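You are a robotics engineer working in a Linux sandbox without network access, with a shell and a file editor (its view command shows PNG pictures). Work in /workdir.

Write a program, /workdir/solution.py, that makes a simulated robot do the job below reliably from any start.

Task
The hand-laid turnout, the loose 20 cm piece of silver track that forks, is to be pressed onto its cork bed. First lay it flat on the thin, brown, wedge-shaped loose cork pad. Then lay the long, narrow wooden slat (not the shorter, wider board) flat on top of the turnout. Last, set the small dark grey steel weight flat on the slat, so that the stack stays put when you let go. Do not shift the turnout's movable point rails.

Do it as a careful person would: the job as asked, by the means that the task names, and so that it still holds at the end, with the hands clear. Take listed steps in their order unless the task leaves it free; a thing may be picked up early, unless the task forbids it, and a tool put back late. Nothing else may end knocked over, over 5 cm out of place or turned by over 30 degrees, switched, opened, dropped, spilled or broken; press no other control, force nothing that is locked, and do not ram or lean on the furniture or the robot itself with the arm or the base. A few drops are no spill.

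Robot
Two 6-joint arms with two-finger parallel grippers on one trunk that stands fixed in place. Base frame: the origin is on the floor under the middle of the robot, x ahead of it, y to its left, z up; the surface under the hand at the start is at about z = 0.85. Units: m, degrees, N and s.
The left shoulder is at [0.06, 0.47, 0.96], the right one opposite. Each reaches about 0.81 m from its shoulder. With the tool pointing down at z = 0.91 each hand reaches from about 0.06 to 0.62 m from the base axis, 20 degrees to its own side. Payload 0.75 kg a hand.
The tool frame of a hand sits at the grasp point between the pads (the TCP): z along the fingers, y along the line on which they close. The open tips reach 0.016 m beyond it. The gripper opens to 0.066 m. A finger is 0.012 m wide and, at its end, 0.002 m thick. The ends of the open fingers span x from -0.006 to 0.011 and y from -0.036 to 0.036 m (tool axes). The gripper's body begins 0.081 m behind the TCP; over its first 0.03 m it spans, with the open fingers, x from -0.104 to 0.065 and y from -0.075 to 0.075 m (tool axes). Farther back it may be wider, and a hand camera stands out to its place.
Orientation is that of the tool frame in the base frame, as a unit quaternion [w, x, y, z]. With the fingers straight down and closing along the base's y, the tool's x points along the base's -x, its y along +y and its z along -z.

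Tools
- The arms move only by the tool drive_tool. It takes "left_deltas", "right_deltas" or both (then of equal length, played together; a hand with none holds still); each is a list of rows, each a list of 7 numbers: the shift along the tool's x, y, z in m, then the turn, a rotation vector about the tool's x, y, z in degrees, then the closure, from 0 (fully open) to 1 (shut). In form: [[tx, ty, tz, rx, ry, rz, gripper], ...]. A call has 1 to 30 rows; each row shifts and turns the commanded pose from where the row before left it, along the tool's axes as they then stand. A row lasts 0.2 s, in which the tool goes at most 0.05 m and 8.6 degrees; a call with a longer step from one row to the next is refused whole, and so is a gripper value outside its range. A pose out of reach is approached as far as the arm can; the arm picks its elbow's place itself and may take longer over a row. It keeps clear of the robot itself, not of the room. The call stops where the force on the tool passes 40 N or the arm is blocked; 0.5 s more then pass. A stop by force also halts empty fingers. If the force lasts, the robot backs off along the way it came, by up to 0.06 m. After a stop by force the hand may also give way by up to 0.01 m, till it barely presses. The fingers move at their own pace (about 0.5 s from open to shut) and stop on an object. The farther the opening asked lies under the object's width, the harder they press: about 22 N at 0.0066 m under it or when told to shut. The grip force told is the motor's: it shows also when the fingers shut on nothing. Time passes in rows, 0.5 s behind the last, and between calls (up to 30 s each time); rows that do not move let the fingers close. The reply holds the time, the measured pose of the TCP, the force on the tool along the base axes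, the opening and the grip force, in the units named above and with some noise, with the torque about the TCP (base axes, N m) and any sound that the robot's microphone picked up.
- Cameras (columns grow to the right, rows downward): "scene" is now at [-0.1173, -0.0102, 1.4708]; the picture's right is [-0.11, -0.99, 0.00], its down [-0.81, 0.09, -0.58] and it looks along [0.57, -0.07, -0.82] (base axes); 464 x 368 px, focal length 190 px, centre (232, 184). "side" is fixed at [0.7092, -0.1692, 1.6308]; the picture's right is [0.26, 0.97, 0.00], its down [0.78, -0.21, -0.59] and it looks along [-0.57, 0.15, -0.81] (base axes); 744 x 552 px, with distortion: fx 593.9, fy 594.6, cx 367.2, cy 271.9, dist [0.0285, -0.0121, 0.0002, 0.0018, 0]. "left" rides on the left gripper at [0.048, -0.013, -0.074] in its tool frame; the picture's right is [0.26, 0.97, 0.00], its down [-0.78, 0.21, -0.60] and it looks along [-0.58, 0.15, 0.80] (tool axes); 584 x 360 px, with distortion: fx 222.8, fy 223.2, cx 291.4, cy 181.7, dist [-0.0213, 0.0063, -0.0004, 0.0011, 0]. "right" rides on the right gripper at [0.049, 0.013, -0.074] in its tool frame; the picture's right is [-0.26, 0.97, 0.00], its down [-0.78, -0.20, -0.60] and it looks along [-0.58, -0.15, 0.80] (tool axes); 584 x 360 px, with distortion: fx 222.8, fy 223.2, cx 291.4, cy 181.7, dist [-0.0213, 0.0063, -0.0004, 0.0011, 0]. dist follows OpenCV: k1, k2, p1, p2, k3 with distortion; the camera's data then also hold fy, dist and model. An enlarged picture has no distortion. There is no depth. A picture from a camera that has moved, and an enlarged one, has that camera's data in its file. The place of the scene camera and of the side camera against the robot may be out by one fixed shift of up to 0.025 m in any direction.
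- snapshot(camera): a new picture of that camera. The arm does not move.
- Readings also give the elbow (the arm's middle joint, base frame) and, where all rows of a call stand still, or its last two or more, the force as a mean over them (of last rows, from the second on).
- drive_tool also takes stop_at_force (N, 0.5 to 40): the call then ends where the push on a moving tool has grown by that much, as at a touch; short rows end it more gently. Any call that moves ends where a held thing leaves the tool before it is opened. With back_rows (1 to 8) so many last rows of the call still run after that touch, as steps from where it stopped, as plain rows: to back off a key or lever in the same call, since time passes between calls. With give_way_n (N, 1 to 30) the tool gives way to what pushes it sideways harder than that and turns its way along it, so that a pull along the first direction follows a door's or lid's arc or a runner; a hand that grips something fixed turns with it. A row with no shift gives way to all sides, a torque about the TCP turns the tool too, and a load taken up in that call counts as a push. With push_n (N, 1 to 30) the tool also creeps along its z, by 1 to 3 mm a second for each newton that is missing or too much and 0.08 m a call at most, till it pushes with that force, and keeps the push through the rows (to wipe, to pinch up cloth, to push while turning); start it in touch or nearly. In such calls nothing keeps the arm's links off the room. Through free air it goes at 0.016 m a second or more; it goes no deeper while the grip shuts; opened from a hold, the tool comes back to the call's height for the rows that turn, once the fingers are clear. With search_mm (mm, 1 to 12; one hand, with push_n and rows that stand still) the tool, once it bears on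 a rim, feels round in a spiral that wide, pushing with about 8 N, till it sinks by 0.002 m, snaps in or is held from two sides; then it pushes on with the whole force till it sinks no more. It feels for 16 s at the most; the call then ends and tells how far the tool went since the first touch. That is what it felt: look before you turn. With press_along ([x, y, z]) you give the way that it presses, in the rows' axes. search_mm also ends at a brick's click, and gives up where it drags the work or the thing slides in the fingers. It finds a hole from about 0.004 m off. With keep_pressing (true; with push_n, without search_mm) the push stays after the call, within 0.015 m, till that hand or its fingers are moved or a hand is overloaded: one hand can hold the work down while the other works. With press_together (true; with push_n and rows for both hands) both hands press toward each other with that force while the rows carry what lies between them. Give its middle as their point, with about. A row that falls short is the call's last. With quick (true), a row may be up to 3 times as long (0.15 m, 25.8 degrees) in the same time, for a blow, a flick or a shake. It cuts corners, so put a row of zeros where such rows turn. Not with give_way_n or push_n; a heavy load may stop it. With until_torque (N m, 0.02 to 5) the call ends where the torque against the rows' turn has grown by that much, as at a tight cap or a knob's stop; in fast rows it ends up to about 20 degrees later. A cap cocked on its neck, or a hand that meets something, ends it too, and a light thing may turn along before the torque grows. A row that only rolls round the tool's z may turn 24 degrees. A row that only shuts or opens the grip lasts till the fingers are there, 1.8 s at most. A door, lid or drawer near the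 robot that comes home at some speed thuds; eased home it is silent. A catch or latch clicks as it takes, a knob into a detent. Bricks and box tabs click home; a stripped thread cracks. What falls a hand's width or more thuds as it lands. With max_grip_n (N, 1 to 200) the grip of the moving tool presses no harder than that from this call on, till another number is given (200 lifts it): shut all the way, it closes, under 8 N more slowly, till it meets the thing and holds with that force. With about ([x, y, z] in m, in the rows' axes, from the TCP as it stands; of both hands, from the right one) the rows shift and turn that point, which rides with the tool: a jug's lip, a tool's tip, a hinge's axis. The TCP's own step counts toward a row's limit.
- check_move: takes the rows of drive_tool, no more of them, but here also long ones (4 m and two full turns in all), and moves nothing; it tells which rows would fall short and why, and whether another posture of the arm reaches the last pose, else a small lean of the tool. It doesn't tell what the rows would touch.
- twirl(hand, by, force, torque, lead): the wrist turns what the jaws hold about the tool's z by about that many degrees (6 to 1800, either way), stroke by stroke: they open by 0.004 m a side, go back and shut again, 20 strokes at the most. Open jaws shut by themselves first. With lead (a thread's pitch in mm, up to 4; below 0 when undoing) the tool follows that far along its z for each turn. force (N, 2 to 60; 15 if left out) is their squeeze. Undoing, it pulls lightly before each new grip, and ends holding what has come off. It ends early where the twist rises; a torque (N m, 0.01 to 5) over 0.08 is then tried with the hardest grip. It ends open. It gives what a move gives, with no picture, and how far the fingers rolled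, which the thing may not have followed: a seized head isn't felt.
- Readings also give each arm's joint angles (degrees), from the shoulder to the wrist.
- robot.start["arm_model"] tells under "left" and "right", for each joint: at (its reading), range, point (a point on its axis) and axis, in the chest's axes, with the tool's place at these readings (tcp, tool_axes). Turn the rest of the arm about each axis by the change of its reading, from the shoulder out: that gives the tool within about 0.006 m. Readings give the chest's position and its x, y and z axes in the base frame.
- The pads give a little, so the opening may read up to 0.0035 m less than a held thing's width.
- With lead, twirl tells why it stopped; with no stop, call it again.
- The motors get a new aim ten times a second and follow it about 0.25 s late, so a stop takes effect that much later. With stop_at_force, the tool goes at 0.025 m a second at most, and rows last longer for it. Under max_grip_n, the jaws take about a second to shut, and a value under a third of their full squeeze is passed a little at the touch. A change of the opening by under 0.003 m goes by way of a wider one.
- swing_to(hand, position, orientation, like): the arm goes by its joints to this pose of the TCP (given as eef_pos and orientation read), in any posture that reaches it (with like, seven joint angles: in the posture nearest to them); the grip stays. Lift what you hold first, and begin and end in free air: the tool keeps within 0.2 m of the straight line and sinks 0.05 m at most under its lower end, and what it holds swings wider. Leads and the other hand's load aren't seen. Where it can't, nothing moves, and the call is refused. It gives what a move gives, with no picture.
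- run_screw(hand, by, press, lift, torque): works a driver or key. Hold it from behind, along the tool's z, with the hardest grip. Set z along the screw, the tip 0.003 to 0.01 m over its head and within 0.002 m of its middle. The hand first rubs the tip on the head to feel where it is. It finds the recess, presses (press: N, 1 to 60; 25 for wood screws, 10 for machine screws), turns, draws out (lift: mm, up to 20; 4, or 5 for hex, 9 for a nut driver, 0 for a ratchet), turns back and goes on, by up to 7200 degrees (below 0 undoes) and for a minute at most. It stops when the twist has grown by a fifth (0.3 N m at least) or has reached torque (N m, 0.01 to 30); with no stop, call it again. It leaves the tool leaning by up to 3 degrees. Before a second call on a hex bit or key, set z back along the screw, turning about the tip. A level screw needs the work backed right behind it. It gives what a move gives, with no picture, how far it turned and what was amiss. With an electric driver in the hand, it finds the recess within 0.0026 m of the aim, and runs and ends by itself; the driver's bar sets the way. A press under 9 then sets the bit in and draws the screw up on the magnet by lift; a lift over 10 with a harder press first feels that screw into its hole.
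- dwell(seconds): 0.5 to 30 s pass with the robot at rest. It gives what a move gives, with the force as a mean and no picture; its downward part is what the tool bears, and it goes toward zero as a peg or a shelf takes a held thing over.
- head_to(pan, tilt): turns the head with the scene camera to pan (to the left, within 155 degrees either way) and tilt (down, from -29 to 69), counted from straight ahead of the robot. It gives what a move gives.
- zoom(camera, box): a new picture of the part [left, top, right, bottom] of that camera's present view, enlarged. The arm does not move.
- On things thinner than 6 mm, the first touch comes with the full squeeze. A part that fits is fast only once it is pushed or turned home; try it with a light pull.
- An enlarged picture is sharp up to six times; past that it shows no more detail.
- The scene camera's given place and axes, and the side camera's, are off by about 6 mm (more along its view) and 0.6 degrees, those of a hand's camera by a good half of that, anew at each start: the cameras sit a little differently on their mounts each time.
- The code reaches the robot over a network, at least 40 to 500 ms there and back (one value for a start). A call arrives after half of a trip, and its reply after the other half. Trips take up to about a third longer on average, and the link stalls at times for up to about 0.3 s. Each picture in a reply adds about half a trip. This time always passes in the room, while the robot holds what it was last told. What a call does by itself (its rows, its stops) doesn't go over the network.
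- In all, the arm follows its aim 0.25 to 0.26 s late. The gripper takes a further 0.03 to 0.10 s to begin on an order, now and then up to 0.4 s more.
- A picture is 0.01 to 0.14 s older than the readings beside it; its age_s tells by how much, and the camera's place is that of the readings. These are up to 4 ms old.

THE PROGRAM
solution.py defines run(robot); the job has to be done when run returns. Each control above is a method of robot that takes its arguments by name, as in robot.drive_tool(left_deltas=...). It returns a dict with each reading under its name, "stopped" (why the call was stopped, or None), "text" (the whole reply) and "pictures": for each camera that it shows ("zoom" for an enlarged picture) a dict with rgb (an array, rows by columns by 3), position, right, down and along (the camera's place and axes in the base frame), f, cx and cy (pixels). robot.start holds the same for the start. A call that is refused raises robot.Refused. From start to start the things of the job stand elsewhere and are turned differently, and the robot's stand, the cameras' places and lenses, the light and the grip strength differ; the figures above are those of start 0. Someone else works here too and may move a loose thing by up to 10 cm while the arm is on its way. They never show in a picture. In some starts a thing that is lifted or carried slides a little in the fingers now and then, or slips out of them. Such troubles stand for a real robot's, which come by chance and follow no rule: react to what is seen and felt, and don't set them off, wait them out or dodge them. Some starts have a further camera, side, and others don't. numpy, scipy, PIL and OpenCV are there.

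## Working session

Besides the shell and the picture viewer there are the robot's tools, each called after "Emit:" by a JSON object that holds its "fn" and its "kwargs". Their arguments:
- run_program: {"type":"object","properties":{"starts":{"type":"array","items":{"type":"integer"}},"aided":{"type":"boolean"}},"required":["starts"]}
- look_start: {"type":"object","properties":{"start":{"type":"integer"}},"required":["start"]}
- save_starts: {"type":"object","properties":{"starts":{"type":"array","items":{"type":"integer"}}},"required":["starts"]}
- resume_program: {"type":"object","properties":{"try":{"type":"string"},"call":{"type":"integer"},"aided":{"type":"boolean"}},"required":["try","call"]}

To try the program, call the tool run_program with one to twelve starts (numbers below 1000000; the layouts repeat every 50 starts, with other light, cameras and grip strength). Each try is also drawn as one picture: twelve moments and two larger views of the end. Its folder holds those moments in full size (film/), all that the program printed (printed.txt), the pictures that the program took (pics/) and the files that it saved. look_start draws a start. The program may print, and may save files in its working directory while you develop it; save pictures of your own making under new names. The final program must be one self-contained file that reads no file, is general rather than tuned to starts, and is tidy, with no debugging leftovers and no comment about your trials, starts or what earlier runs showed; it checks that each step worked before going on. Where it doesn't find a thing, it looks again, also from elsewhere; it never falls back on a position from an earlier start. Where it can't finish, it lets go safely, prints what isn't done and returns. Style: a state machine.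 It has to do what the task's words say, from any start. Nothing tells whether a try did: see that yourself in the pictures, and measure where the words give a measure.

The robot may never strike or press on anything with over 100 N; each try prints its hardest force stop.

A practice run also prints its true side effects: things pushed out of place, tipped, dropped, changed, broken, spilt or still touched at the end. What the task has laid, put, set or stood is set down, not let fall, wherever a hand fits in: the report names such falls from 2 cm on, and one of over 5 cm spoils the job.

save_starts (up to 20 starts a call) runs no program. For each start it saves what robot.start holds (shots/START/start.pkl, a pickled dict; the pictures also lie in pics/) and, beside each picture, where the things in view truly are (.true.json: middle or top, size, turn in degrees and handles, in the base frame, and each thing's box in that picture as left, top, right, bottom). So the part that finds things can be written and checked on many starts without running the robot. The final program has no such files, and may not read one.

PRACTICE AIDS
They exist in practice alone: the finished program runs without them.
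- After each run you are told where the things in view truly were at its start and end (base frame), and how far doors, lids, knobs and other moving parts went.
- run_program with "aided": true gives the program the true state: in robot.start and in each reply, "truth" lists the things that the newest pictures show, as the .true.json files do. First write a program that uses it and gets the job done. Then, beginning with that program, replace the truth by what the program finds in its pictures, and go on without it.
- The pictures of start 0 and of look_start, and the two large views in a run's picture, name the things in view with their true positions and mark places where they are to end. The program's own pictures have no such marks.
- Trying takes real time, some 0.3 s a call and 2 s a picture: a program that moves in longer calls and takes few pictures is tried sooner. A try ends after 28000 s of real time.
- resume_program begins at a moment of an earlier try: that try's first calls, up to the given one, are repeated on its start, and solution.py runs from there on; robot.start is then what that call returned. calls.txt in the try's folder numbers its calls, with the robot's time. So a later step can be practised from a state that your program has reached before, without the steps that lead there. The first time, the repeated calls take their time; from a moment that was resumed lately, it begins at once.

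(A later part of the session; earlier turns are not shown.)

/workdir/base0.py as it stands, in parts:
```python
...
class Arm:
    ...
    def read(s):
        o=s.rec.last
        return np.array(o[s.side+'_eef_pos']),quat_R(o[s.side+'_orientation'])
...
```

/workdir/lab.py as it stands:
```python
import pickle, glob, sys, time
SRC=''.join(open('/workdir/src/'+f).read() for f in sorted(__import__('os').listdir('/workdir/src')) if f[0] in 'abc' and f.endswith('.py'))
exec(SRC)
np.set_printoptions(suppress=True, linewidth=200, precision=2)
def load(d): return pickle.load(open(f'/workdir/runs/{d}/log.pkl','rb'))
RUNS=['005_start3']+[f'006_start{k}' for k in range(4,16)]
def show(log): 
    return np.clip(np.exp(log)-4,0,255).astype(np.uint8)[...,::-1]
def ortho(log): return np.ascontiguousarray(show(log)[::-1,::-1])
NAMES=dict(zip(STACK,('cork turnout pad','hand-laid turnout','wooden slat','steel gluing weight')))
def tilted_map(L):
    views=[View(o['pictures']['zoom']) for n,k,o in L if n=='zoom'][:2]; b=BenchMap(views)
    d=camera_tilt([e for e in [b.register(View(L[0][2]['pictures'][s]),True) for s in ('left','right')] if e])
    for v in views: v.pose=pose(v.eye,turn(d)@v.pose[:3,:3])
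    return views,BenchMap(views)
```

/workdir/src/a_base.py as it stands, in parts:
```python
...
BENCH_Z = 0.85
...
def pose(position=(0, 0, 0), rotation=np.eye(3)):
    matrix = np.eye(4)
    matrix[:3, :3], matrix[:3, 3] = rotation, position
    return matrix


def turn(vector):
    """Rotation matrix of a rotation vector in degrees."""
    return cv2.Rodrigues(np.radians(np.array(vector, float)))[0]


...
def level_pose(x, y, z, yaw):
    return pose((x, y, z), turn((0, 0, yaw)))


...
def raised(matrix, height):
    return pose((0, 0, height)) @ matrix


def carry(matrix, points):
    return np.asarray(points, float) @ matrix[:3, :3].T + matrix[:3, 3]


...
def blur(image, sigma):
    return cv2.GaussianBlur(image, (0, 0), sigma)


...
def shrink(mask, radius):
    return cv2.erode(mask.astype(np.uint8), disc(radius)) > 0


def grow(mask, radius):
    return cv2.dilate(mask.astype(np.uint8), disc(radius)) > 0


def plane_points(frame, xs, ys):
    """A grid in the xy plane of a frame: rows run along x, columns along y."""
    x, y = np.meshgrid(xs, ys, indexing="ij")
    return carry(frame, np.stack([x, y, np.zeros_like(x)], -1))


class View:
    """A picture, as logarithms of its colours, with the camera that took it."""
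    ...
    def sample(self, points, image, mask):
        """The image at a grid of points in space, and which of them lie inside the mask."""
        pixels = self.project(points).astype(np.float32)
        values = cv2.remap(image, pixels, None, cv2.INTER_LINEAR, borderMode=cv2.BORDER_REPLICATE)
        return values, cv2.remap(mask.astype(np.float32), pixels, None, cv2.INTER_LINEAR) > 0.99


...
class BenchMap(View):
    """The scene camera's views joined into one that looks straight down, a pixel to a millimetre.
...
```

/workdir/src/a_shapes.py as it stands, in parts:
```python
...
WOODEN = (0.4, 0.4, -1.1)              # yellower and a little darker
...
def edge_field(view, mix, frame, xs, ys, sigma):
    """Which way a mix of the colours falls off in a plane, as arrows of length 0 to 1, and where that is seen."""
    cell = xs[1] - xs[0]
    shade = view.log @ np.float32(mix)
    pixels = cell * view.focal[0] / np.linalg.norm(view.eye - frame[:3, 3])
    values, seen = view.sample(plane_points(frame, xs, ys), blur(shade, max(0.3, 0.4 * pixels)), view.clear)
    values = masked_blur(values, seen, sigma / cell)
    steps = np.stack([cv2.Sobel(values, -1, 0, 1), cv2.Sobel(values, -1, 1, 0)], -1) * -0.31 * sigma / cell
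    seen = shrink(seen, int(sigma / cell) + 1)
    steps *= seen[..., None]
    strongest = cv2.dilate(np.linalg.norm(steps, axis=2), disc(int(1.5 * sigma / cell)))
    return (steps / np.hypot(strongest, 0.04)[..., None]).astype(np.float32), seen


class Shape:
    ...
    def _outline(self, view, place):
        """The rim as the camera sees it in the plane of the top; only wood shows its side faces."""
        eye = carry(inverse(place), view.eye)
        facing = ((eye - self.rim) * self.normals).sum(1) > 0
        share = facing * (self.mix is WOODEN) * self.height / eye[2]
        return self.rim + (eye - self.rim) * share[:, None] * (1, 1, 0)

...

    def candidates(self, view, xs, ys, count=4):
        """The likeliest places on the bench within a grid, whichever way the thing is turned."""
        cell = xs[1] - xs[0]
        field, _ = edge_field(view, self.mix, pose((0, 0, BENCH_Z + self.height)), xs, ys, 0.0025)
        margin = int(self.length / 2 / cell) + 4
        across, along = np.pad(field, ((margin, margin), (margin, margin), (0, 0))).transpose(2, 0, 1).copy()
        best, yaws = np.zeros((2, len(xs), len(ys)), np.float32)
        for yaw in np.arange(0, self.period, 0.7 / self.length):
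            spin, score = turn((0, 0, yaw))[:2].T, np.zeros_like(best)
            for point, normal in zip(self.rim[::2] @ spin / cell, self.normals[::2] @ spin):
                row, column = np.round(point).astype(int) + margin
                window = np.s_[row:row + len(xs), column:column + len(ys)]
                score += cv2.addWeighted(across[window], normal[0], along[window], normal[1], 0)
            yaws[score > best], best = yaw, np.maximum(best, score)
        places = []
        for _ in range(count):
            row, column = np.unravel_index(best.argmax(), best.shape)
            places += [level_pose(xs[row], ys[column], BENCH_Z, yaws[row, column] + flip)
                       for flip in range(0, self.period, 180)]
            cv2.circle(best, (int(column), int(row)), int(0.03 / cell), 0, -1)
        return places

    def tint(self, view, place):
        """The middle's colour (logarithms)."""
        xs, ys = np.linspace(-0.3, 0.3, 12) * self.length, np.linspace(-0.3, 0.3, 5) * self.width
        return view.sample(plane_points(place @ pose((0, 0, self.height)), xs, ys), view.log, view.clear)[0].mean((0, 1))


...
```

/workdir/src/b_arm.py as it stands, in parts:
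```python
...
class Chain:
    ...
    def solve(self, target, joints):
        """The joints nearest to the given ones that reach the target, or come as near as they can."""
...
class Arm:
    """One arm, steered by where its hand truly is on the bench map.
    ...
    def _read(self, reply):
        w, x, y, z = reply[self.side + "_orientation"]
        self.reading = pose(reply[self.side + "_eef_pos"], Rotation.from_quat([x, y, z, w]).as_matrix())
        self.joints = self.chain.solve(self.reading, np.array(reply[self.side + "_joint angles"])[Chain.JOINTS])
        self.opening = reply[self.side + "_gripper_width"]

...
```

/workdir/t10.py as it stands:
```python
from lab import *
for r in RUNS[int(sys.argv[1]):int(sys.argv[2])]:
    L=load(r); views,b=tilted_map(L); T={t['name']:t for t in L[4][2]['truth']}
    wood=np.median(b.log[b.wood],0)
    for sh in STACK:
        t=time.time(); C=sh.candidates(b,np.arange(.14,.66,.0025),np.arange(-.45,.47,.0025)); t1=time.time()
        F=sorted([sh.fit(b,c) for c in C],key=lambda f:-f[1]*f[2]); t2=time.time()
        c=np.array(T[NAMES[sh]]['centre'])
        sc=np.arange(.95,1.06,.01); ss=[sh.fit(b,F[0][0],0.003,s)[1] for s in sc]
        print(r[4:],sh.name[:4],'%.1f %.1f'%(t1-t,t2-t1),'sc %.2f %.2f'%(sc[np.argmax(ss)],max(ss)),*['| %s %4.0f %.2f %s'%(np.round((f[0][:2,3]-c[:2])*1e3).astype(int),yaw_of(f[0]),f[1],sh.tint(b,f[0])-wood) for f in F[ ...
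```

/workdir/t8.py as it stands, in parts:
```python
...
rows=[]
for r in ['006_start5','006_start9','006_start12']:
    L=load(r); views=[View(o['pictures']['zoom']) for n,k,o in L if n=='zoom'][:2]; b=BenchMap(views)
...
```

```bash
cd /workdir; python3 - <<'EOF'
s=open('src/a_shapes.py').read()
s=s.replace("field, _ = edge_field(view, self.mix, pose((0, 0, BENCH_Z + self.height)), xs, ys, 0.0025)",
"level = BENCH_Z + (0 if self.mix is WOODEN else self.height)\n        field, _ = edge_field(view, self.mix, pose((0, 0, level)), xs, ys, 0.0025)")
open('src/a_shapes.py','w').write(s)
EOF
python3 t10.py 0 13 | grep -E "slat|weig"
```

```text
start3 slat 0.3 0.2 sc 1.03 0.80 | [ 6 -6]  104 0.73 [-0.12 -0.13 -0.21] | [ 110 -400]   67 0.67 [-1.15 -1.19 -1.31] | [  91 -443]   67 0.55 [-0.9  -0.95 -1.1 ]
start3 weig 0.1 0.1 sc 1.00 0.96 | [ 1 -8]  127 0.95 [-0.33 -0.22  0.12] | [356 268]   97 0.69 [-0.48 -0.24  0.15] | [106 -72]   -1 0.50 [-0.54 -0.49 -0.32]
start4 slat 0.3 0.2 sc 1.02 0.49 | [113 129]   94 0.48 [-0.65 -0.87 -1.01] | [116  86]   94 0.45 [-0.72 -0.95 -1.1 ] | [  81 -266]   90 0.42 [-0.04 -0.08 -0.11]
start4 weig 0.1 0.1 sc 1.00 0.94 | [ 3 -2]   42 0.94 [-0.49 -0.37 -0.04] | [-19 -66]   -1 0.55 [-0.45 -0.39 -0.21] | [  79 -486]   81 0.44 [0.06 0.07 0.09]
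start5 slat 0.3 0.1 sc 0.99 0.54 | [-93 149]   91 0.53 [-0.04 -0.05 -0.06] | [119 111]   95 0.49 [-0.7  -0.91 -1.08] | [-94 180]   90 0.61 [-0.05 -0.05 -0.07]
start5 weig 0.1 0.1 sc 1.00 0.96 | [0 3]    4 0.95 [-0.28 -0.17  0.14] | [330 228]   99 0.77 [-0.47 -0.23  0.14] | [139  43]   87 0.46 [0.08 0.1  0.13]
start6 slat 0.3 0.1 sc 1.06 0.58 | [ 189 -555]   67 0.55 [-1.12 -1.18 -1.34] | [ 175 -587]   67 0.48 [-0.97 -1.02 -1.19] | [ 76 179]   94 0.42 [-0.66 -0.86 -1.  ]
start6 weig 0.1 0.1 sc 1.00 0.94 | [ 6 13]   59 0.94 [-0.37 -0.27  0.05] | [106  76]   85 0.53 [0.08 0.1  0.13] | [280  19]   16 0.47 [-0.19  0.01  0.37]
start7 slat 0.3 0.2 sc 1.06 0.58 | [ 242 -586]   67 0.52 [-0.94 -0.98 -1.15] | [122 149]   95 0.47 [-0.61 -0.82 -0.96] | [125 117]   95 0.43 [-0.73 -0.97 -1.13]
start7 weig 0.0 0.1 sc 1.02 0.94 | [ 9 11]  168 0.93 [-0.56 -0.44 -0.14] | [131 298]   99 0.73 [-0.44 -0.2   0.14] | [-114  -47]   -1 0.53 [-0.57 -0.5  -0.35]
start8 slat 0.3 0.1 sc 1.05 0.64 | [ 225 -569]   67 0.58 [-1.06 -1.1  -1.24] | [107 168]   95 0.45 [-0.55 -0.76 -0.88] | [111 123]   95 0.43 [-0.65 -0.86 -1.  ]
start8 weig 0.0 0.1 sc 1.02 0.95 | [3 9]   21 0.94 [-0.43 -0.31  0.01] | [290 265]   99 0.71 [-0.44 -0.2   0.17] | [ 35 -82]    0 0.56 [-0.51 -0.45 -0.28]
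start9 slat 0.2 0.1 sc 0.96 0.65 | [-106  137]   89 0.63 [-0.04 -0.05 -0.06] | [-106  102]   91 0.53 [-0.03 -0.04 -0.05] | [111  12]   94 0.50 [-0.72 -0.93 -1.07]
start9 weig 0.0 0.1 sc 1.00 0.95 | [17 -7]   91 0.95 [-0.4  -0.29  0.03] | [338 123]   95 0.70 [-0.46 -0.22  0.15] | [  91 -216]   -2 0.54 [-0.43 -0.37 -0.2 ]
start10 slat 0.3 0.1 sc 1.01 0.69 | [ 204 -488]   66 0.67 [-1.23 -1.26 -1.36] | [ 184 -534]   66 0.52 [-0.97 -1.01 -1.16] | [ 88 232]   94 0.50 [-0.65 -0.85 -0.99]
start10 weig 0.1 0.1 sc 1.00 0.95 | [ 7 -1]   65 0.95 [-0.56 -0.44 -0.13] | [267 120]   99 0.72 [-0.46 -0.23  0.15] | [  16 -220]   -2 0.54 [-0.43 -0.37 -0.2 ]
start11 slat 0.3 0.1 sc 1.02 0.68 | [ 181 -571]   67 0.62 [-1.13 -1.19 -1.33] | [ 162 -614]   66 0.53 [-0.96 -1.03 -1.23] | [ 62 159]   93 0.46 [-0.65 -0.87 -1.03]
start11 weig 0.1 0.1 sc 1.00 0.95 | [10  7]  155 0.94 [-0.49 -0.37 -0.03] | [319 145]   97 0.72 [-0.48 -0.24  0.15] | [  64 -202]    1 0.53 [-0.58 -0.52 -0.38]
start12 slat 0.3 0.2 sc 1.06 0.75 | [-2 -8]    9 0.50 [-0.09 -0.1  -0.18] | [-147  183]   90 0.55 [-0.07 -0.08 -0.09] | [69 91]   94 0.44 [-0.75 -0.96 -1.11]
start12 weig 0.1 0.1 sc 1.00 0.95 | [-3 -9]  150 0.94 [-0.36 -0.25  0.07] | [211 191]   96 0.72 [-0.47 -0.23  0.15] | [ -40 -148]   -2 0.47 [-0.55 -0.51 -0.36]
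start13 slat 0.3 0.1 sc 1.03 0.68 | [ 141 -484]   67 0.65 [-1.11 -1.16 -1.31] | [ 24 241]   94 0.49 [-0.67 -0.89 -1.04] | [ 26 201]   93 0.46 [-0.77 -1.01 -1.18]
start13 weig 0.0 0.1 sc 1.00 0.95 | [12 14]  109 0.95 [-0.44 -0.33 -0.01] | [262 229]   99 0.73 [-0.46 -0.22  0.15] | [  10 -113]    0 0.52 [-0.47 -0.42 -0.25]
start14 slat 0.3 0.2 sc 0.98 0.67 | [ 199 -545]   65 0.66 [-1.16 -1.19 -1.32] | [23  6]   25 0.58 [-0.09 -0.09 -0.18] | [ 181 -583]   65 0.56 [-1.01 -1.06 -1.22]
start14 weig 0.1 0.1 sc 1.00 0.94 | [20  5]  170 0.94 [-0.26 -0.16  0.15] | [355 184]   99 0.71 [-0.45 -0.22  0.15] | [ 104 -155]   -7 0.53 [-0.41 -0.35 -0.18]
start15 slat 0.3 0.1 sc 1.00 0.55 | [-117  300]   90 0.55 [-0.03 -0.04 -0.05] | [ 97 258]   94 0.51 [-0.74 -0.96 -1.14] | [-117  327]   89 0.61 [-0.04 -0.05 -0.06]
start15 weig 0.1 0.1 sc 1.02 0.95 | [10 10]  153 0.94 [-0.27 -0.15  0.15] | [331 216]   98 0.74 [-0.45 -0.2   0.16] | [  74 -124]   -0 0.49 [-0.43 -0.38 -0.22]
```

```bash
cd /workdir; cat > t11.py <<'EOF'
from lab import *
rows=[]
for r in ['006_start4','006_start5','006_start12']:
    L=load(r); views,b=tilted_map(L); T={t['name']:t for t in L[4][2]['truth']}; t=T['wooden slat']; print(t)
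    p=level_pose(*t['centre'][:2],BENCH_Z,t['yaw'])
    p,s,_=SLAT.fit(b,p,0.012); p,s,_=SLAT.fit(b,p); print(s)
    xs,ys=np.arange(-.11,.11,.0003),np.arange(-.04,.04,.0003)
    im=show(b.sample(plane_points(raised(p,.004),xs,ys),b.log,b.clear)[0]).copy()
    f,seen=edge_field(b,WOODEN,raised(p,.004),xs,ys,.0012)
    fi=np.dstack([f*127+128,seen*128]).astype(np.uint8)
    for q in SLAT._outline(b,p): im[int((q[0]-xs[0])/.0003),int((q[1]-ys[0])/.0003)]=(0,0,255); fi[int((q[0]-xs[0])/.0003),int((q[1]-ys[0])/.0003)]=(0,0,255)
    rows+=[im,fi]
cv2.imwrite('v/a.png',np.hstack(rows))
EOF
python3 t11.py
```

```text
{'name': 'wooden slat', 'centre': [0.458, 0.274, 0.852], 'size': [0.168, 0.032, 0.004], 'yaw': 98.0, 'tilt': 0, 'foot_top_z': [0.85, 0.854]}
0.8019841481564622
{'name': 'wooden slat', 'centre': [0.395, 0.201, 0.852], 'size': [0.168, 0.032, 0.004], 'yaw': 123.0, 'tilt': 0, 'foot_top_z': [0.85, 0.854]}
0.7064552530364105
{'name': 'wooden slat', 'centre': [0.398, 0.151, 0.852], 'size': [0.168, 0.032, 0.004], 'yaw': -171.0, 'tilt': 0, 'foot_top_z': [0.85, 0.854]}
0.4993477841895638
```

View /workdir/v/a.png

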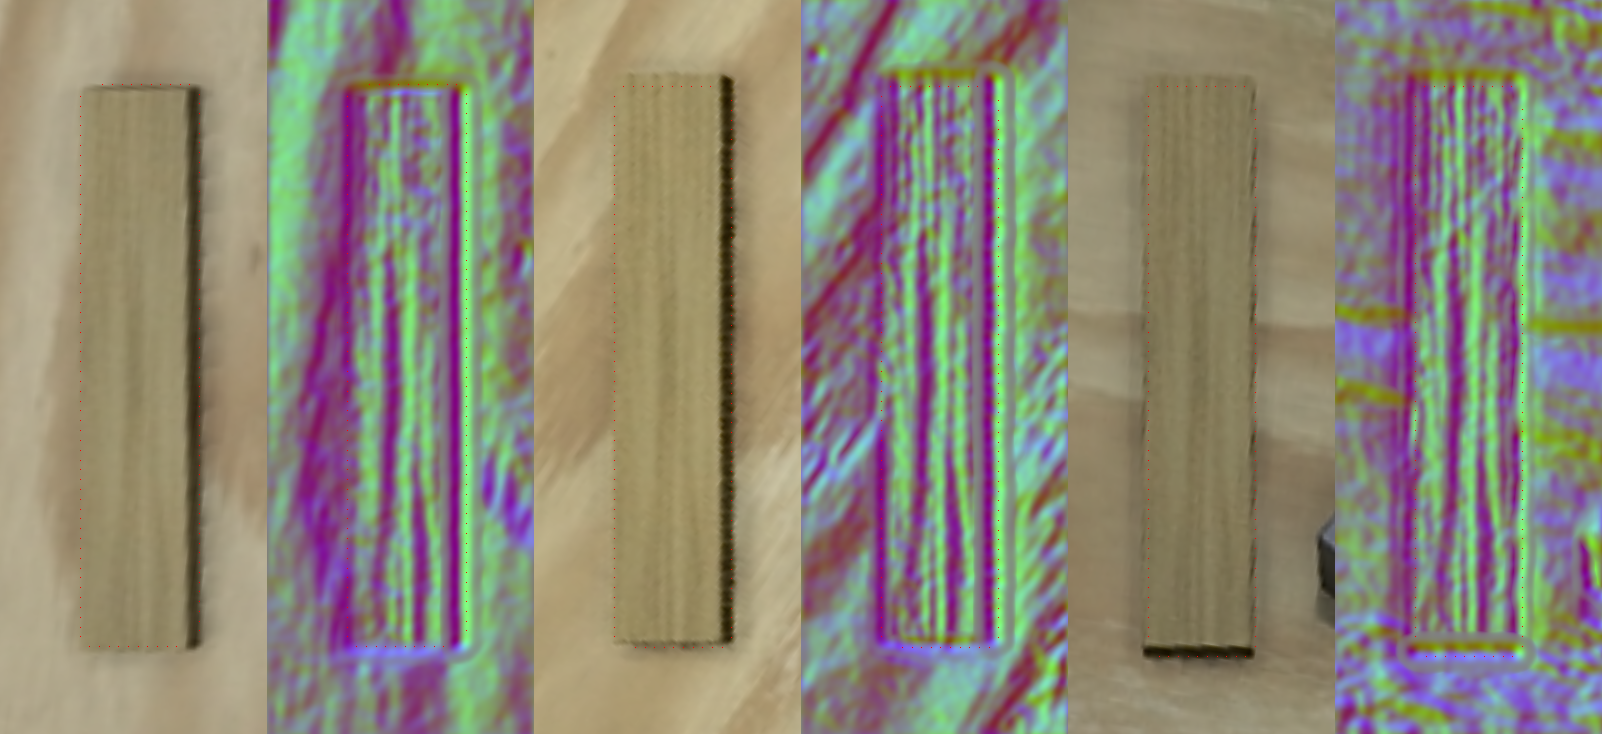

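```bash
cd /workdir; python3 - <<'EOF'
s=open('src/a_shapes.py').read()
s=s.replace("np.hypot(strongest, 0.04)","np.hypot(strongest, 0.07)")
a=s.index("    def candidates(");b=s.index("        margin = int(")
s=s[:a]+'''    def candidates(self, bench, count=5):
        """The likeliest places on the bench, whichever way the thing is turned."""
        cell = 0.0025
        xs, ys = np.arange(0.14, 0.68, cell), np.arange(-0.46, 0.48, cell)
        frame = pose((0, 0, BENCH_Z + (0 if self.mix is WOODEN else self.height)))
        field, _ = edge_field(bench, self.mix, frame, xs, ys, cell)
        if self.mix is WOODEN:
            light, _ = bench.sample(plane_points(frame, xs, ys), blur(bench.grey, 1.5), bench.clear)
            field[grow(shrink(light < bench.colour.mean() - 0.6, 2), 4)] = 0
'''+s[b:]
s=s.replace("view.log, view.clear)[0].mean((0, 1))","view.log, view.clear)[0]").replace("        return view.sample(plane_points(place @ pose((0, 0, self.height)), xs, ys), view.log, view.clear)[0]",
"        colours, _ = view.sample(plane_points(place @ pose((0, 0, self.height)), xs, ys), view.log, view.clear)\n        return np.median(colours, (0, 1))").replace("np.linspace(-0.3, 0.3, 12) * self.length","np.linspace(-0.4, 0.4, 16) * self.length")
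open('src/a_shapes.py','w').write(s)
EOF
sed -i 's/sh.candidates(b,np.arange(.14,.66,.0025),np.arange(-.45,.47,.0025))/sh.candidates(b)/; s/F\[:3\]/F[:2]/' t10.py; python3 t10.py 0 13 | sort -k2,2 -s
```

```text
start3 cork 0.4 0.5 sc 1.02 0.91 | [  8 -13]   78 0.83 [-0.3  -0.34 -0.43] | [190 160]  100 0.55 [-0.13 -0.14 -0.22]
start4 cork 0.5 0.4 sc 1.00 0.88 | [ 6 -5]   49 0.89 [-0.31 -0.36 -0.45] | [134 310]   94 0.65 [-0.11 -0.11 -0.19]
start5 cork 0.4 0.5 sc 1.02 0.83 | [ 3 -4]   -7 0.74 [-0.28 -0.33 -0.43] | [ 17 422]  -52 0.53 [-0.12 -0.12 -0.22]
start6 cork 0.4 0.4 sc 1.02 0.89 | [12 10]   98 0.79 [-0.29 -0.35 -0.44] | [124 408]  170 0.50 [-0.11 -0.11 -0.2 ]
start7 cork 0.4 0.4 sc 1.03 0.88 | [4 6] -135 0.76 [-0.28 -0.32 -0.44] | [19 21] -135 0.50 [-0.27 -0.3  -0.42]
start8 cork 0.4 0.4 sc 1.03 0.90 | [2 2]  -88 0.79 [-0.29 -0.33 -0.43] | [ 42 413]    4 0.46 [-0.1  -0.09 -0.18]
start9 cork 0.4 0.4 sc 1.02 0.86 | [ 24 -14]   80 0.83 [-0.28 -0.33 -0.43] | [  6 366]  -99 0.59 [-0.11 -0.1  -0.19]
start10 cork 0.4 0.4 sc 1.02 0.84 | [  7 -11]  -13 0.78 [-0.29 -0.34 -0.43] | [  7 -10]  175 0.50 [-0.29 -0.34 -0.43]
start11 cork 0.4 0.3 sc 1.03 0.81 | [ 8 -6]    6 0.61 [-0.31 -0.36 -0.46] | [165 322]  164 0.55 [-0.11 -0.12 -0.2 ]
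start12 cork 0.4 0.4 sc 1.02 0.87 | [ -3 -17]   86 0.74 [-0.35 -0.39 -0.49] | [176 365] -175 0.48 [-0.09 -0.1  -0.19]
start13 cork 0.3 0.4 sc 1.02 0.91 | [16  5]   39 0.85 [-0.28 -0.33 -0.43] | [136 277]  -53 0.55 [-0.12 -0.12 -0.21]
start14 cork 0.4 0.3 sc 1.01 0.90 | [23  0]   84 0.88 [-0.28 -0.33 -0.42] | [ 55 375] -151 0.48 [-0.1  -0.1  -0.19]
start15 cork 0.3 0.3 sc 1.03 0.90 | [5 2]  -86 0.77 [-0.3  -0.35 -0.46] | [148 208]   61 0.55 [-0.1  -0.1  -0.19]
start3 slat 0.4 0.2 sc 1.03 0.72 | [ 6 -6]  104 0.66 [-0.12 -0.13 -0.2 ] | [-23 -22]  104 0.47 [-0.08 -0.12 -0.14]
start4 slat 0.3 0.2 sc 1.01 0.77 | [ 7 -1]   98 0.74 [-0.1  -0.1  -0.19] | [-132 -358]   52 0.54 [-0.31 -0.35 -0.45]
start5 slat 0.4 0.2 sc 1.02 0.74 | [0 9]  124 0.67 [-0.11 -0.11 -0.2 ] | [-93 150]   91 0.44 [-0.03 -0.04 -0.05]
start6 slat 0.4 0.3 sc 1.06 0.70 | [ 8 15]  174 0.52 [-0.1  -0.1  -0.19] | [31 13]  174 0.45 [-0.11 -0.11 -0.19]
start7 slat 0.4 0.3 sc 1.06 0.63 | [ 5 14]    6 0.44 [-0.1  -0.09 -0.18] | [ -63 -355]   41 0.41 [-0.26 -0.29 -0.41]
start8 slat 0.4 0.3 sc 1.06 0.70 | [ 4 12]    0 0.49 [-0.08 -0.07 -0.16] | [  -7 -376]   88 0.43 [-0.27 -0.31 -0.41]
start9 slat 0.4 0.2 sc 1.03 0.75 | [20 -7]   78 0.68 [-0.1  -0.1  -0.19] | [-106  130]   89 0.51 [-0.03 -0.02 -0.03]
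start10 slat 0.4 0.2 sc 1.05 0.63 | [ 8 -3]    4 0.49 [-0.1  -0.1  -0.19] | [   5 -212]  171 0.41 [-0.29 -0.33 -0.42]
start11 slat 0.4 0.2 sc 1.04 0.70 | [12  8]  168 0.56 [-0.11 -0.11 -0.19] | [-133 -326]   10 0.36 [-0.3  -0.35 -0.44]
start12 slat 0.3 0.2 sc 1.06 0.67 | [-2 -8]    9 0.46 [-0.09 -0.1  -0.19] | [-156 -404]   89 0.46 [-0.33 -0.37 -0.46]
start13 slat 0.3 0.2 sc 1.03 0.70 | [15 16]  124 0.65 [-0.12 -0.11 -0.2 ] | [-135 -248]   43 0.43 [-0.27 -0.32 -0.42]
start14 slat 0.3 0.2 sc 1.03 0.65 | [23  6]   26 0.52 [-0.1  -0.1  -0.19] | [ -32 -357]   88 0.45 [-0.27 -0.32 -0.41]
start15 slat 0.3 0.2 sc 1.03 0.78 | [13  6]   65 0.69 [-0.09 -0.09 -0.19] | [-117  300]   90 0.45 [-0.02 -0.03 -0.04]
start3 turn 0.9 0.7 sc 1.01 0.86 | [ 4 -3]   -3 0.83 [-0.44 -0.41 -0.23] | [-22  -2]   -3 0.56 [-0.42 -0.38 -0.2 ]
start4 turn 0.9 0.6 sc 1.00 0.85 | [4 5]   -4 0.85 [-0.48 -0.44 -0.28] | [26  4]   -4 0.55 [-0.47 -0.41 -0.23]
start5 turn 0.9 0.6 sc 0.98 0.85 | [3 9]   -3 0.82 [-0.52 -0.49 -0.36] | [26  8]   -3 0.52 [-0.48 -0.44 -0.3 ]
start6 turn 0.8 0.6 sc 0.98 0.83 | [ 8 18]   -3 0.80 [-0.5  -0.47 -0.35] | [-18  19]   -3 0.52 [-0.49 -0.44 -0.3 ]
start7 turn 0.9 0.5 sc 1.01 0.84 | [11 15]   -3 0.79 [-0.49 -0.44 -0.31] | [-18  17]   -1 0.54 [-0.41 -0.37 -0.24]
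start8 turn 0.9 0.5 sc 1.02 0.85 | [ 8 13]   -3 0.84 [-0.57 -0.51 -0.37] | [-14  14]   -2 0.62 [-0.49 -0.43 -0.28]
start9 turn 0.8 0.5 sc 1.02 0.86 | [19 -4]   -3 0.82 [-0.43 -0.4  -0.26] | [-8 -2]   -2 0.55 [-0.4  -0.33 -0.18]
start10 turn 0.9 0.5 sc 1.01 0.85 | [7 2]   -3 0.82 [-0.41 -0.37 -0.23] | [-19   3]   -3 0.55 [-0.41 -0.36 -0.19]
start11 turn 0.8 0.6 sc 0.99 0.85 | [15  8]   -3 0.84 [-0.6  -0.55 -0.39] | [-13  10]   -1 0.55 [-0.43 -0.38 -0.22]
start12 turn 0.9 0.5 sc 1.02 0.82 | [-1 -4]   -4 0.78 [-0.53 -0.49 -0.34] | [-26  -2]   -2 0.55 [-0.46 -0.41 -0.26]
start13 turn 0.6 0.4 sc 1.01 0.86 | [14 18]   -3 0.83 [-0.4  -0.37 -0.23] | [-16  19]   -3 0.52 [-0.45 -0.39 -0.23]
start14 turn 0.6 0.4 sc 1.01 0.85 | [21 10]   -3 0.82 [-0.35 -0.32 -0.17] | [-5 12]   -2 0.51 [-0.33 -0.27 -0.1 ]
start15 turn 0.6 0.4 sc 1.02 0.84 | [15 13]   -3 0.81 [-0.46 -0.42 -0.27] | [-14  14]   -3 0.56 [-0.37 -0.32 -0.18]
start3 weig 0.1 0.1 sc 1.00 0.93 | [ 1 -8]  127 0.93 [-0.33 -0.22  0.12] | [356 268]   97 0.62 [-0.48 -0.24  0.15]
start4 weig 0.1 0.1 sc 1.00 0.91 | [ 3 -2]   42 0.91 [-0.49 -0.37 -0.04] | [-19 -65]   -1 0.49 [-0.44 -0.38 -0.2 ]
start5 weig 0.1 0.1 sc 1.00 0.92 | [0 3]    4 0.92 [-0.28 -0.17  0.14] | [330 228]   99 0.70 [-0.47 -0.23  0.14]
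start6 weig 0.1 0.1 sc 1.00 0.91 | [ 6 13]   59 0.90 [-0.37 -0.27  0.05] | [276 -14]    5 0.50 [-0.17  0.03  0.38]
start7 weig 0.1 0.1 sc 1.02 0.91 | [ 9 11]  168 0.90 [-0.56 -0.44 -0.14] | [131 298]   99 0.66 [-0.44 -0.2   0.14]
start8 weig 0.1 0.1 sc 1.02 0.92 | [3 9]   21 0.90 [-0.43 -0.31  0.01] | [290 265]   99 0.64 [-0.45 -0.2   0.17]
start9 weig 0.1 0.1 sc 1.00 0.92 | [17 -7]   91 0.91 [-0.41 -0.29  0.03] | [338 123]   95 0.64 [-0.46 -0.22  0.15]
start10 weig 0.1 0.1 sc 1.00 0.92 | [ 7 -1]   65 0.92 [-0.56 -0.44 -0.13] | [267 120]   99 0.66 [-0.46 -0.23  0.15]
start11 weig 0.1 0.1 sc 1.00 0.92 | [10  7]  155 0.91 [-0.49 -0.37 -0.03] | [318 144]   98 0.64 [-0.49 -0.24  0.15]
start12 weig 0.1 0.1 sc 1.00 0.92 | [-3 -9]  150 0.91 [-0.36 -0.25  0.07] | [211 190]   96 0.65 [-0.47 -0.23  0.15]
start13 weig 0.1 0.1 sc 1.00 0.92 | [12 14]  109 0.91 [-0.45 -0.33 -0.01] | [262 229]   99 0.67 [-0.47 -0.23  0.15]
start14 weig 0.1 0.1 sc 1.00 0.91 | [20  5]  170 0.90 [-0.26 -0.16  0.15] | [355 184]   99 0.65 [-0.45 -0.22  0.15]
start15 weig 0.0 0.1 sc 1.02 0.92 | [10 10]  153 0.90 [-0.27 -0.16  0.15] | [331 216]   98 0.67 [-0.45 -0.2   0.16]
```

```bash
cd /workdir; cat > t12.py <<'EOF'
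from lab import *
import os
D=[]
if not os.path.exists('v/found.pkl'):
    for r in RUNS:
        L=load(r); views,b=tilted_map(L)
        D.append(([v.pose for v in views],[max([sh.fit(b,c) for c in sh.candidates(b)],key=lambda f:f[1]*f[2])[0] for sh in STACK]))
    pickle.dump(D,open('v/found.pkl','wb'))
D=pickle.load(open('v/found.pkl','rb'))
rims=[s.rim.copy() for s in STACK]
for r,(vp,P) in zip(RUNS,D):
    L=load(r); views=[View(o['pictures']['zoom']) for n,k,o in L if n=='zoom'][:2]
    for v,p in zip(views,vp): v.pose=p
    b=BenchMap(views); T={t['name']:t for t in L[4][2]['truth']}
    off={PAD:(0,-.004,0),TURNOUT:(0,0,0)}
    got=[];tr=[]
    for sh,p in zip(STACK,P):
        c=sh.corners@turn((0,0,{PAD:3.82,TURNOUT:-3.07}.get(sh,0))).T; mid=(c.max(0)+c.min(0))/2
        got.append(carry(p@level_pose(0,0,0,-{PAD:3.82,TURNOUT:-3.07}.get(sh,0)),mid)@(1,1j,0)); tr.append(np.array(T[NAMES[sh]]['centre'])@(1,1j,0))
    got=np.array(got);tr=np.array(tr); g=got-got.mean(); t=tr-tr.mean(); k=(g*t.conj()).sum()/(abs(t)**2).sum()
    s=f'{r[4:]:8s} true {abs(k):.3f} rot {np.degrees(np.angle(k)):5.2f} res {np.abs(g-k*t).max()*1e3:.1f}'
    for sh,p,rim in list(zip(STACK,P,rims))[:3]:
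        best=(0,)
        for bu in (0,.0004,.0008,.0012) if sh is not TURNOUT else (-.0008,-.0004,0,.0004):
            sh.rim=rim+bu*sh.normals
            for sc in abs(k)+np.arange(-.015,.016,.005):
                f=sh.fit(b,p,0.003,sc)[1]
                if f>best[0]: best=(f,bu*1e3,(sc-abs(k))*100)
        s+=' | %.2f b%4.1f ds%4.1f'%best
    print(s)
EOF
python3 t12.py
```

```text
start3   true 1.020 rot  0.50 res 0.8 | 0.91 b 0.0 ds 0.0 | 0.86 b 0.0 ds-0.5 | 0.72 b 0.0 ds 1.0
start4   true 1.005 rot -0.51 res 1.1 | 0.89 b 0.0 ds 0.0 | 0.85 b-0.4 ds 0.5 | 0.77 b 0.0 ds 0.5
start5   true 1.021 rot  0.67 res 1.1 | 0.85 b 0.4 ds-1.0 | 0.85 b-0.4 ds-0.5 | 0.74 b 0.0 ds 0.5
start6   true 1.014 rot  0.16 res 0.4 | 0.89 b 0.0 ds 0.5 | 0.83 b-0.4 ds 0.5 | 0.73 b 0.8 ds-0.5
start7   true 1.023 rot  0.68 res 3.4 | 0.88 b 0.0 ds 0.5 | 0.84 b 0.0 ds-1.0 | 0.68 b 1.2 ds-1.5
start8   true 1.025 rot  0.41 res 2.3 | 0.90 b 0.0 ds 0.0 | 0.85 b 0.0 ds 0.0 | 0.75 b 0.8 ds-0.5
start9   true 1.017 rot -0.03 res 0.9 | 0.86 b 0.0 ds 0.0 | 0.86 b 0.0 ds 0.0 | 0.76 b 0.4 ds 0.0
start10  true 1.018 rot -0.12 res 0.8 | 0.86 b 0.4 ds-1.0 | 0.85 b 0.0 ds-0.5 | 0.69 b 1.2 ds-1.5
start11  true 1.029 rot  0.02 res 3.5 | 0.83 b 0.4 ds-0.5 | 0.85 b-0.4 ds 0.5 | 0.74 b 0.8 ds-0.5
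start12  true 1.025 rot -0.13 res 2.9 | 0.87 b 0.0 ds 0.0 | 0.83 b-0.4 ds 0.0 | 0.72 b 0.8 ds-1.0
start13  true 1.023 rot  0.49 res 0.7 | 0.91 b 0.0 ds-0.5 | 0.86 b 0.0 ds-1.0 | 0.71 b 0.4 ds-0.5
start14  true 1.013 rot -0.34 res 0.7 | 0.90 b 0.0 ds-0.5 | 0.85 b 0.0 ds 0.0 | 0.71 b 1.2 ds-0.5
start15  true 1.025 rot -0.10 res 3.1 | 0.90 b 0.0 ds 0.0 | 0.85 b 0.0 ds-0.5 | 0.78 b 0.0 ds 0.5
```

```bash
cd /workdir; cat > t13.py <<'EOF'
from lab import *
class R: pass
rows=[]
for r in RUNS:
    L=load(r); R.start=L[0][2]; A={s:Arm(R,s) for s in ('left','right')}; cmd={}
    for n,k,o in L[1:]:
        if n=='swing_to':
            w,x,y,z=k['orientation']; s=k['hand']; cmd[s]=pose(k['position'],Rotation.from_quat([x,y,z,w]).as_matrix()); A[s]._read(o); A[s].aim=A[s].chain.solve(cmd[s],A[s].joints)
        if n=='drive_tool':
            s=list(k)[0][:-7]; a=A[s]; q0=a.joints.copy(); aims=[a.aim]
            for row in k[s+'_deltas']:
                cmd[s]=cmd[s]@pose(row[:3],turn(row[3:6])); aims.append(a.chain.solve(cmd[s],aims[-1]))
            a.aim=aims[-1]; a._read(o)
            rows.append((r[4:],s,np.linalg.norm((cmd[s][:3,3]-a.shoulder)[:2]),a.joints[2],a.joints-q0,a.joints-a.aim,len(aims)-1))
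pickle.dump(rows,open('v/lags.pkl','wb'))
for x in rows[:16]+rows[16:32]+rows[48:64]: print(x[0],x[1][0],'r%.2f e%3.0f n%2d'%(x[2],x[3],x[6]),'mv',np.round(x[4],1),'lag',x[5])
print(A['left'].chain.limits)
EOF
python3 t13.py
```

```text
start3 r r0.57 e 26 n19 mv [ 38.7  76.7 -76.1  -1.6  -0.4  37.8] lag [-0.11  0.37  0.97 -0.   -0.31 -0.2 ]
start3 r r0.57 e 41 n 3 mv [ -0.3  -2.   14.6  -0.  -12.2   0.1] lag [ 0.23  2.83 -0.05 -0.02  0.21  0.39]
start3 r r0.57 e 45 n 2 mv [-0.2 -0.6  4.6  0.  -5.4 -0.4] lag [ 0.16  3.   -0.37 -0.01  0.45  0.42]
start3 r r0.57 e 26 n 5 mv [ -0.    2.  -19.2   0.   17.4  -0.5] lag [-0.24  0.56  0.57  0.03  0.06 -0.06]
start3 r r0.42 e 90 n12 mv [ -8.1 -38.9  64.2   0.1 -26.1 -82.9] lag [ 0.31  2.19 -0.13 -0.19  0.16  0.34]
start3 r r0.43 e 95 n 4 mv [ 0.1  4.8  4.5 -0.5 -8.5  0.5] lag [-0.38  0.15 -0.07  0.32  0.26 -0.29]
start3 r r0.43 e 97 n 3 mv [ 0.   3.   2.5 -0.  -5.3 -0.4] lag [-0.35  0.22 -0.25  0.31  0.34  0.12]
start3 r r0.43 e 90 n 5 mv [-0.3 -5.7 -7.6 -0.3 13.3 -0.2] lag [ 0.06  2.11  0.77 -0.   -0.15 -0.12]
start3 l r0.56 e 27 n17 mv [ 16.8  74.9 -74.9  -3.5   0.2 -59.3] lag [-0.08  0.02  1.15 -0.11 -0.26  0.16]
start3 l r0.56 e 46 n 3 mv [  0.6  -3.7  18.7   0.1 -14.7   0.7] lag [-0.18  2.84  0.21 -0.17  0.24  0.03]
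start3 l r0.57 e 49 n 2 mv [ 0.1 -0.2  3.1  0.1 -4.7  0.1] lag [-0.1   2.83 -0.14 -0.04  0.36  0.12]
start3 l r0.56 e 33 n 5 mv [ -0.    0.7 -16.2   0.   16.   -0.3] lag [ 0.15  0.65  0.09 -0.    0.4   0.03]
start3 l r0.39 e 97 n12 mv [ 24.  -40.   63.8   0.  -24.5  47. ] lag [-0.38  2.21 -0.21  0.18  0.32 -0.44]
start3 l r0.40 e102 n 4 mv [-0.5  4.1  5.4 -0.1 -9.4  0.2] lag [-0.02 -0.05  0.09  0.07 -0.02 -0.25]
start3 l r0.40 e104 n 2 mv [ 0.3  2.1  1.5 -0.1 -2.8 -0.3] lag [-0.25  0.01  0.08 -0.08  0.08  0.01]
start3 l r0.40 e 96 n 5 mv [-0.1 -6.2 -7.2  0.1 13.4 -0.1] lag [ 0.11  1.91  1.16 -0.18 -0.47 -0.07]
start4 r r0.56 e 27 n18 mv [ 29.3  74.4 -74.9  -0.5   0.6  27. ] lag [-0.24 -0.55  2.59  0.33 -1.32 -0.01]
start4 r r0.56 e 43 n 4 mv [  0.2  -2.5  15.2  -0.6 -12.2   0. ] lag [-0.15  3.18 -0.51 -0.04  0.77  0.01]
start4 r r0.56 e 48 n 4 mv [ 0.   1.   5.6  0.  -6.3  0. ] lag [ 0.26 -0.11  0.18 -0.21  0.33  0.01]
start4 r r0.56 e 30 n 6 mv [ -0.2   0.2 -18.    0.2  16.7   0. ] lag [ 0.14 -0.37  2.38 -0.14 -1.2   0.03]
start4 r r0.49 e 67 n 8 mv [  0.4 -21.4  36.7   0.2 -15.4 -44.8] lag [-0.17  2.65 -0.25  0.04  0.35  0.28]
start4 r r0.50 e 72 n 4 mv [-0.   4.3  5.3 -0.1 -8.3 -0.3] lag [ 0.18  0.23 -0.09 -0.1   0.3   0.13]
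start4 r r0.50 e 75 n 3 mv [-0.1  1.3  3.2  0.1 -5.2 -0.1] lag [ 0.05  0.24  0.1  -0.04  0.05 -0.26]
start4 r r0.50 e 64 n 6 mv [  0.1  -3.8 -11.3   0.   14.4   0.2] lag [-0.12  2.78  0.26 -0.02  0.17 -0.09]
start4 l r0.45 e 83 n13 mv [ -0.7  41.5 -18.8  -0.1 -23.6 -82.4] lag [ 0.12  0.34  0.66 -0.07  0.42  0.32]
start4 l r0.44 e 92 n 4 mv [  0.8   1.2   9.    1.3 -10.5   2. ] lag [ 0.06 -0.07  0.3  -0.3  -0.27 -0.11]
start4 l r0.44 e 94 n 3 mv [-0.3  3.2  1.7  0.7 -4.3 -0.6] lag [ 0.02  0.17 -0.08  0.18  0.1   0.01]
start4 l r0.44 e 87 n 5 mv [-0.  -5.3 -7.6 -0.6 13.1  0.4] lag [-0.09  2.59  0.56 -0.01 -0.09 -0.12]
start4 l r0.52 e 57 n19 mv [ 16.4  17.1 -29.7  -0.1  12.4 140. ] lag [-0.11  0.26  0.9  -0.08 -0.04 -0.43]
start4 l r0.51 e 67 n 4 mv [ -0.1   0.2   9.9   0.2 -10.4   0.5] lag [ 0.29  0.02  0.19 -0.07  0.    0.07]
start4 l r0.51 e 68 n 2 mv [-0.2  1.3  1.6 -0.1 -2.6 -0.2] lag [ 0.25  0.14  0.09 -0.16  0.19  0.3 ]
start4 l r0.52 e 58 n 6 mv [ -0.   -3.2 -10.5   0.1  13.   -0.3] lag [-0.17  2.59  1.06 -0.06 -0.3   0.12]
start6 r r0.55 e 40 n17 mv [ 30.2  67.7 -62.7   0.2  -5.2  30. ] lag [-0.25  0.95 -0.26 -0.04  0.7  -0.13]
start6 r r0.53 e 60 n 4 mv [  1.4  -4.3  20.4  -4.4 -15.3   0.9] lag [-0.22  2.59  0.25  0.28 -0.18 -0.33]
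start6 r r0.53 e 62 n 3 mv [-0.2  1.7  1.5 -0.3 -3.3  0.5] lag [ 0.13  0.5  -0.35  0.07  0.43 -0.2 ]
start6 r r0.53 e 53 n 4 mv [ 0.3 -2.4 -9.  -0.2 12.4  0.3] lag [-0.1   2.44  1.36 -0.09 -0.66  0.06]
start6 r r0.40 e 94 n14 mv [-15.  -27.2  41.4   0.4 -14.4  70.9] lag [ 0.16  2.39 -0.43  0.02  0.34 -0.19]
start6 r r0.40 e102 n 4 mv [  0.3   2.4   8.1  -0.3 -11.2   0.8] lag [-0.09  0.14 -0.07 -0.07  0.16  0.4 ]
start6 r r0.40 e104 n 3 mv [-0.3  2.9  2.3  0.1 -5.3 -1. ] lag [-0.02  0.07 -0.09 -0.08  0.25  0.1 ]
start6 r r0.40 e 96 n 5 mv [ 0.2 -6.5 -8.4  0.  14.5  0.2] lag [-0.15  2.07  0.78 -0.03 -0.22 -0.18]
start6 l r0.48 e 74 n13 mv [  9.7  48.6 -28.3   0.2 -20.4   5. ] lag [-0.09  0.21  0.82 -0.15 -0.13  0.23]
start6 l r0.47 e 81 n 4 mv [ 0.5  2.2  6.9 -0.1 -8.8  0.4] lag [-0.2   0.4  -0.22  0.1   0.48 -0.29]
start6 l r0.48 e 83 n 3 mv [ 0.4  2.3  2.2 -0.4 -4.8  0.6] lag [-0.04  0.29 -0.18 -0.13  0.41  0.  ]
start6 l r0.48 e 75 n 5 mv [-0.4 -4.4 -8.4  0.3 12.6 -0.6] lag [ 0.08  2.44  0.74 -0.26 -0.29  0.26]
start6 l r0.45 e 81 n11 mv [18.4 -4.7  6.4  0.7 -1.9 84.2] lag [-0.23  2.31 -0.05 -0.   -0.   -0.22]
start6 l r0.46 e 85 n 4 mv [ 0.6  4.5  3.5 -0.  -7.4  0.5] lag [-0.17  0.36 -0.15 -0.02  0.19 -0.24]
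start6 l r0.46 e 86 n 2 mv [ 0.1  1.2  1.8 -0.2 -2.9  0.1] lag [-0.12  0.27  0.12 -0.02 -0.05 -0.28]
start6 l r0.46 e 77 n 5 mv [-0.2 -4.1 -9.1 -0.  13.4  0. ] lag [-0.02  2.35  0.79 -0.06 -0.16 -0.27]
[[-175.  175.]
 [-104.   70.]
 [   2.  178.]
 [-175.  175.]
 [-105.  126.]
 [-175.  175.]]
```

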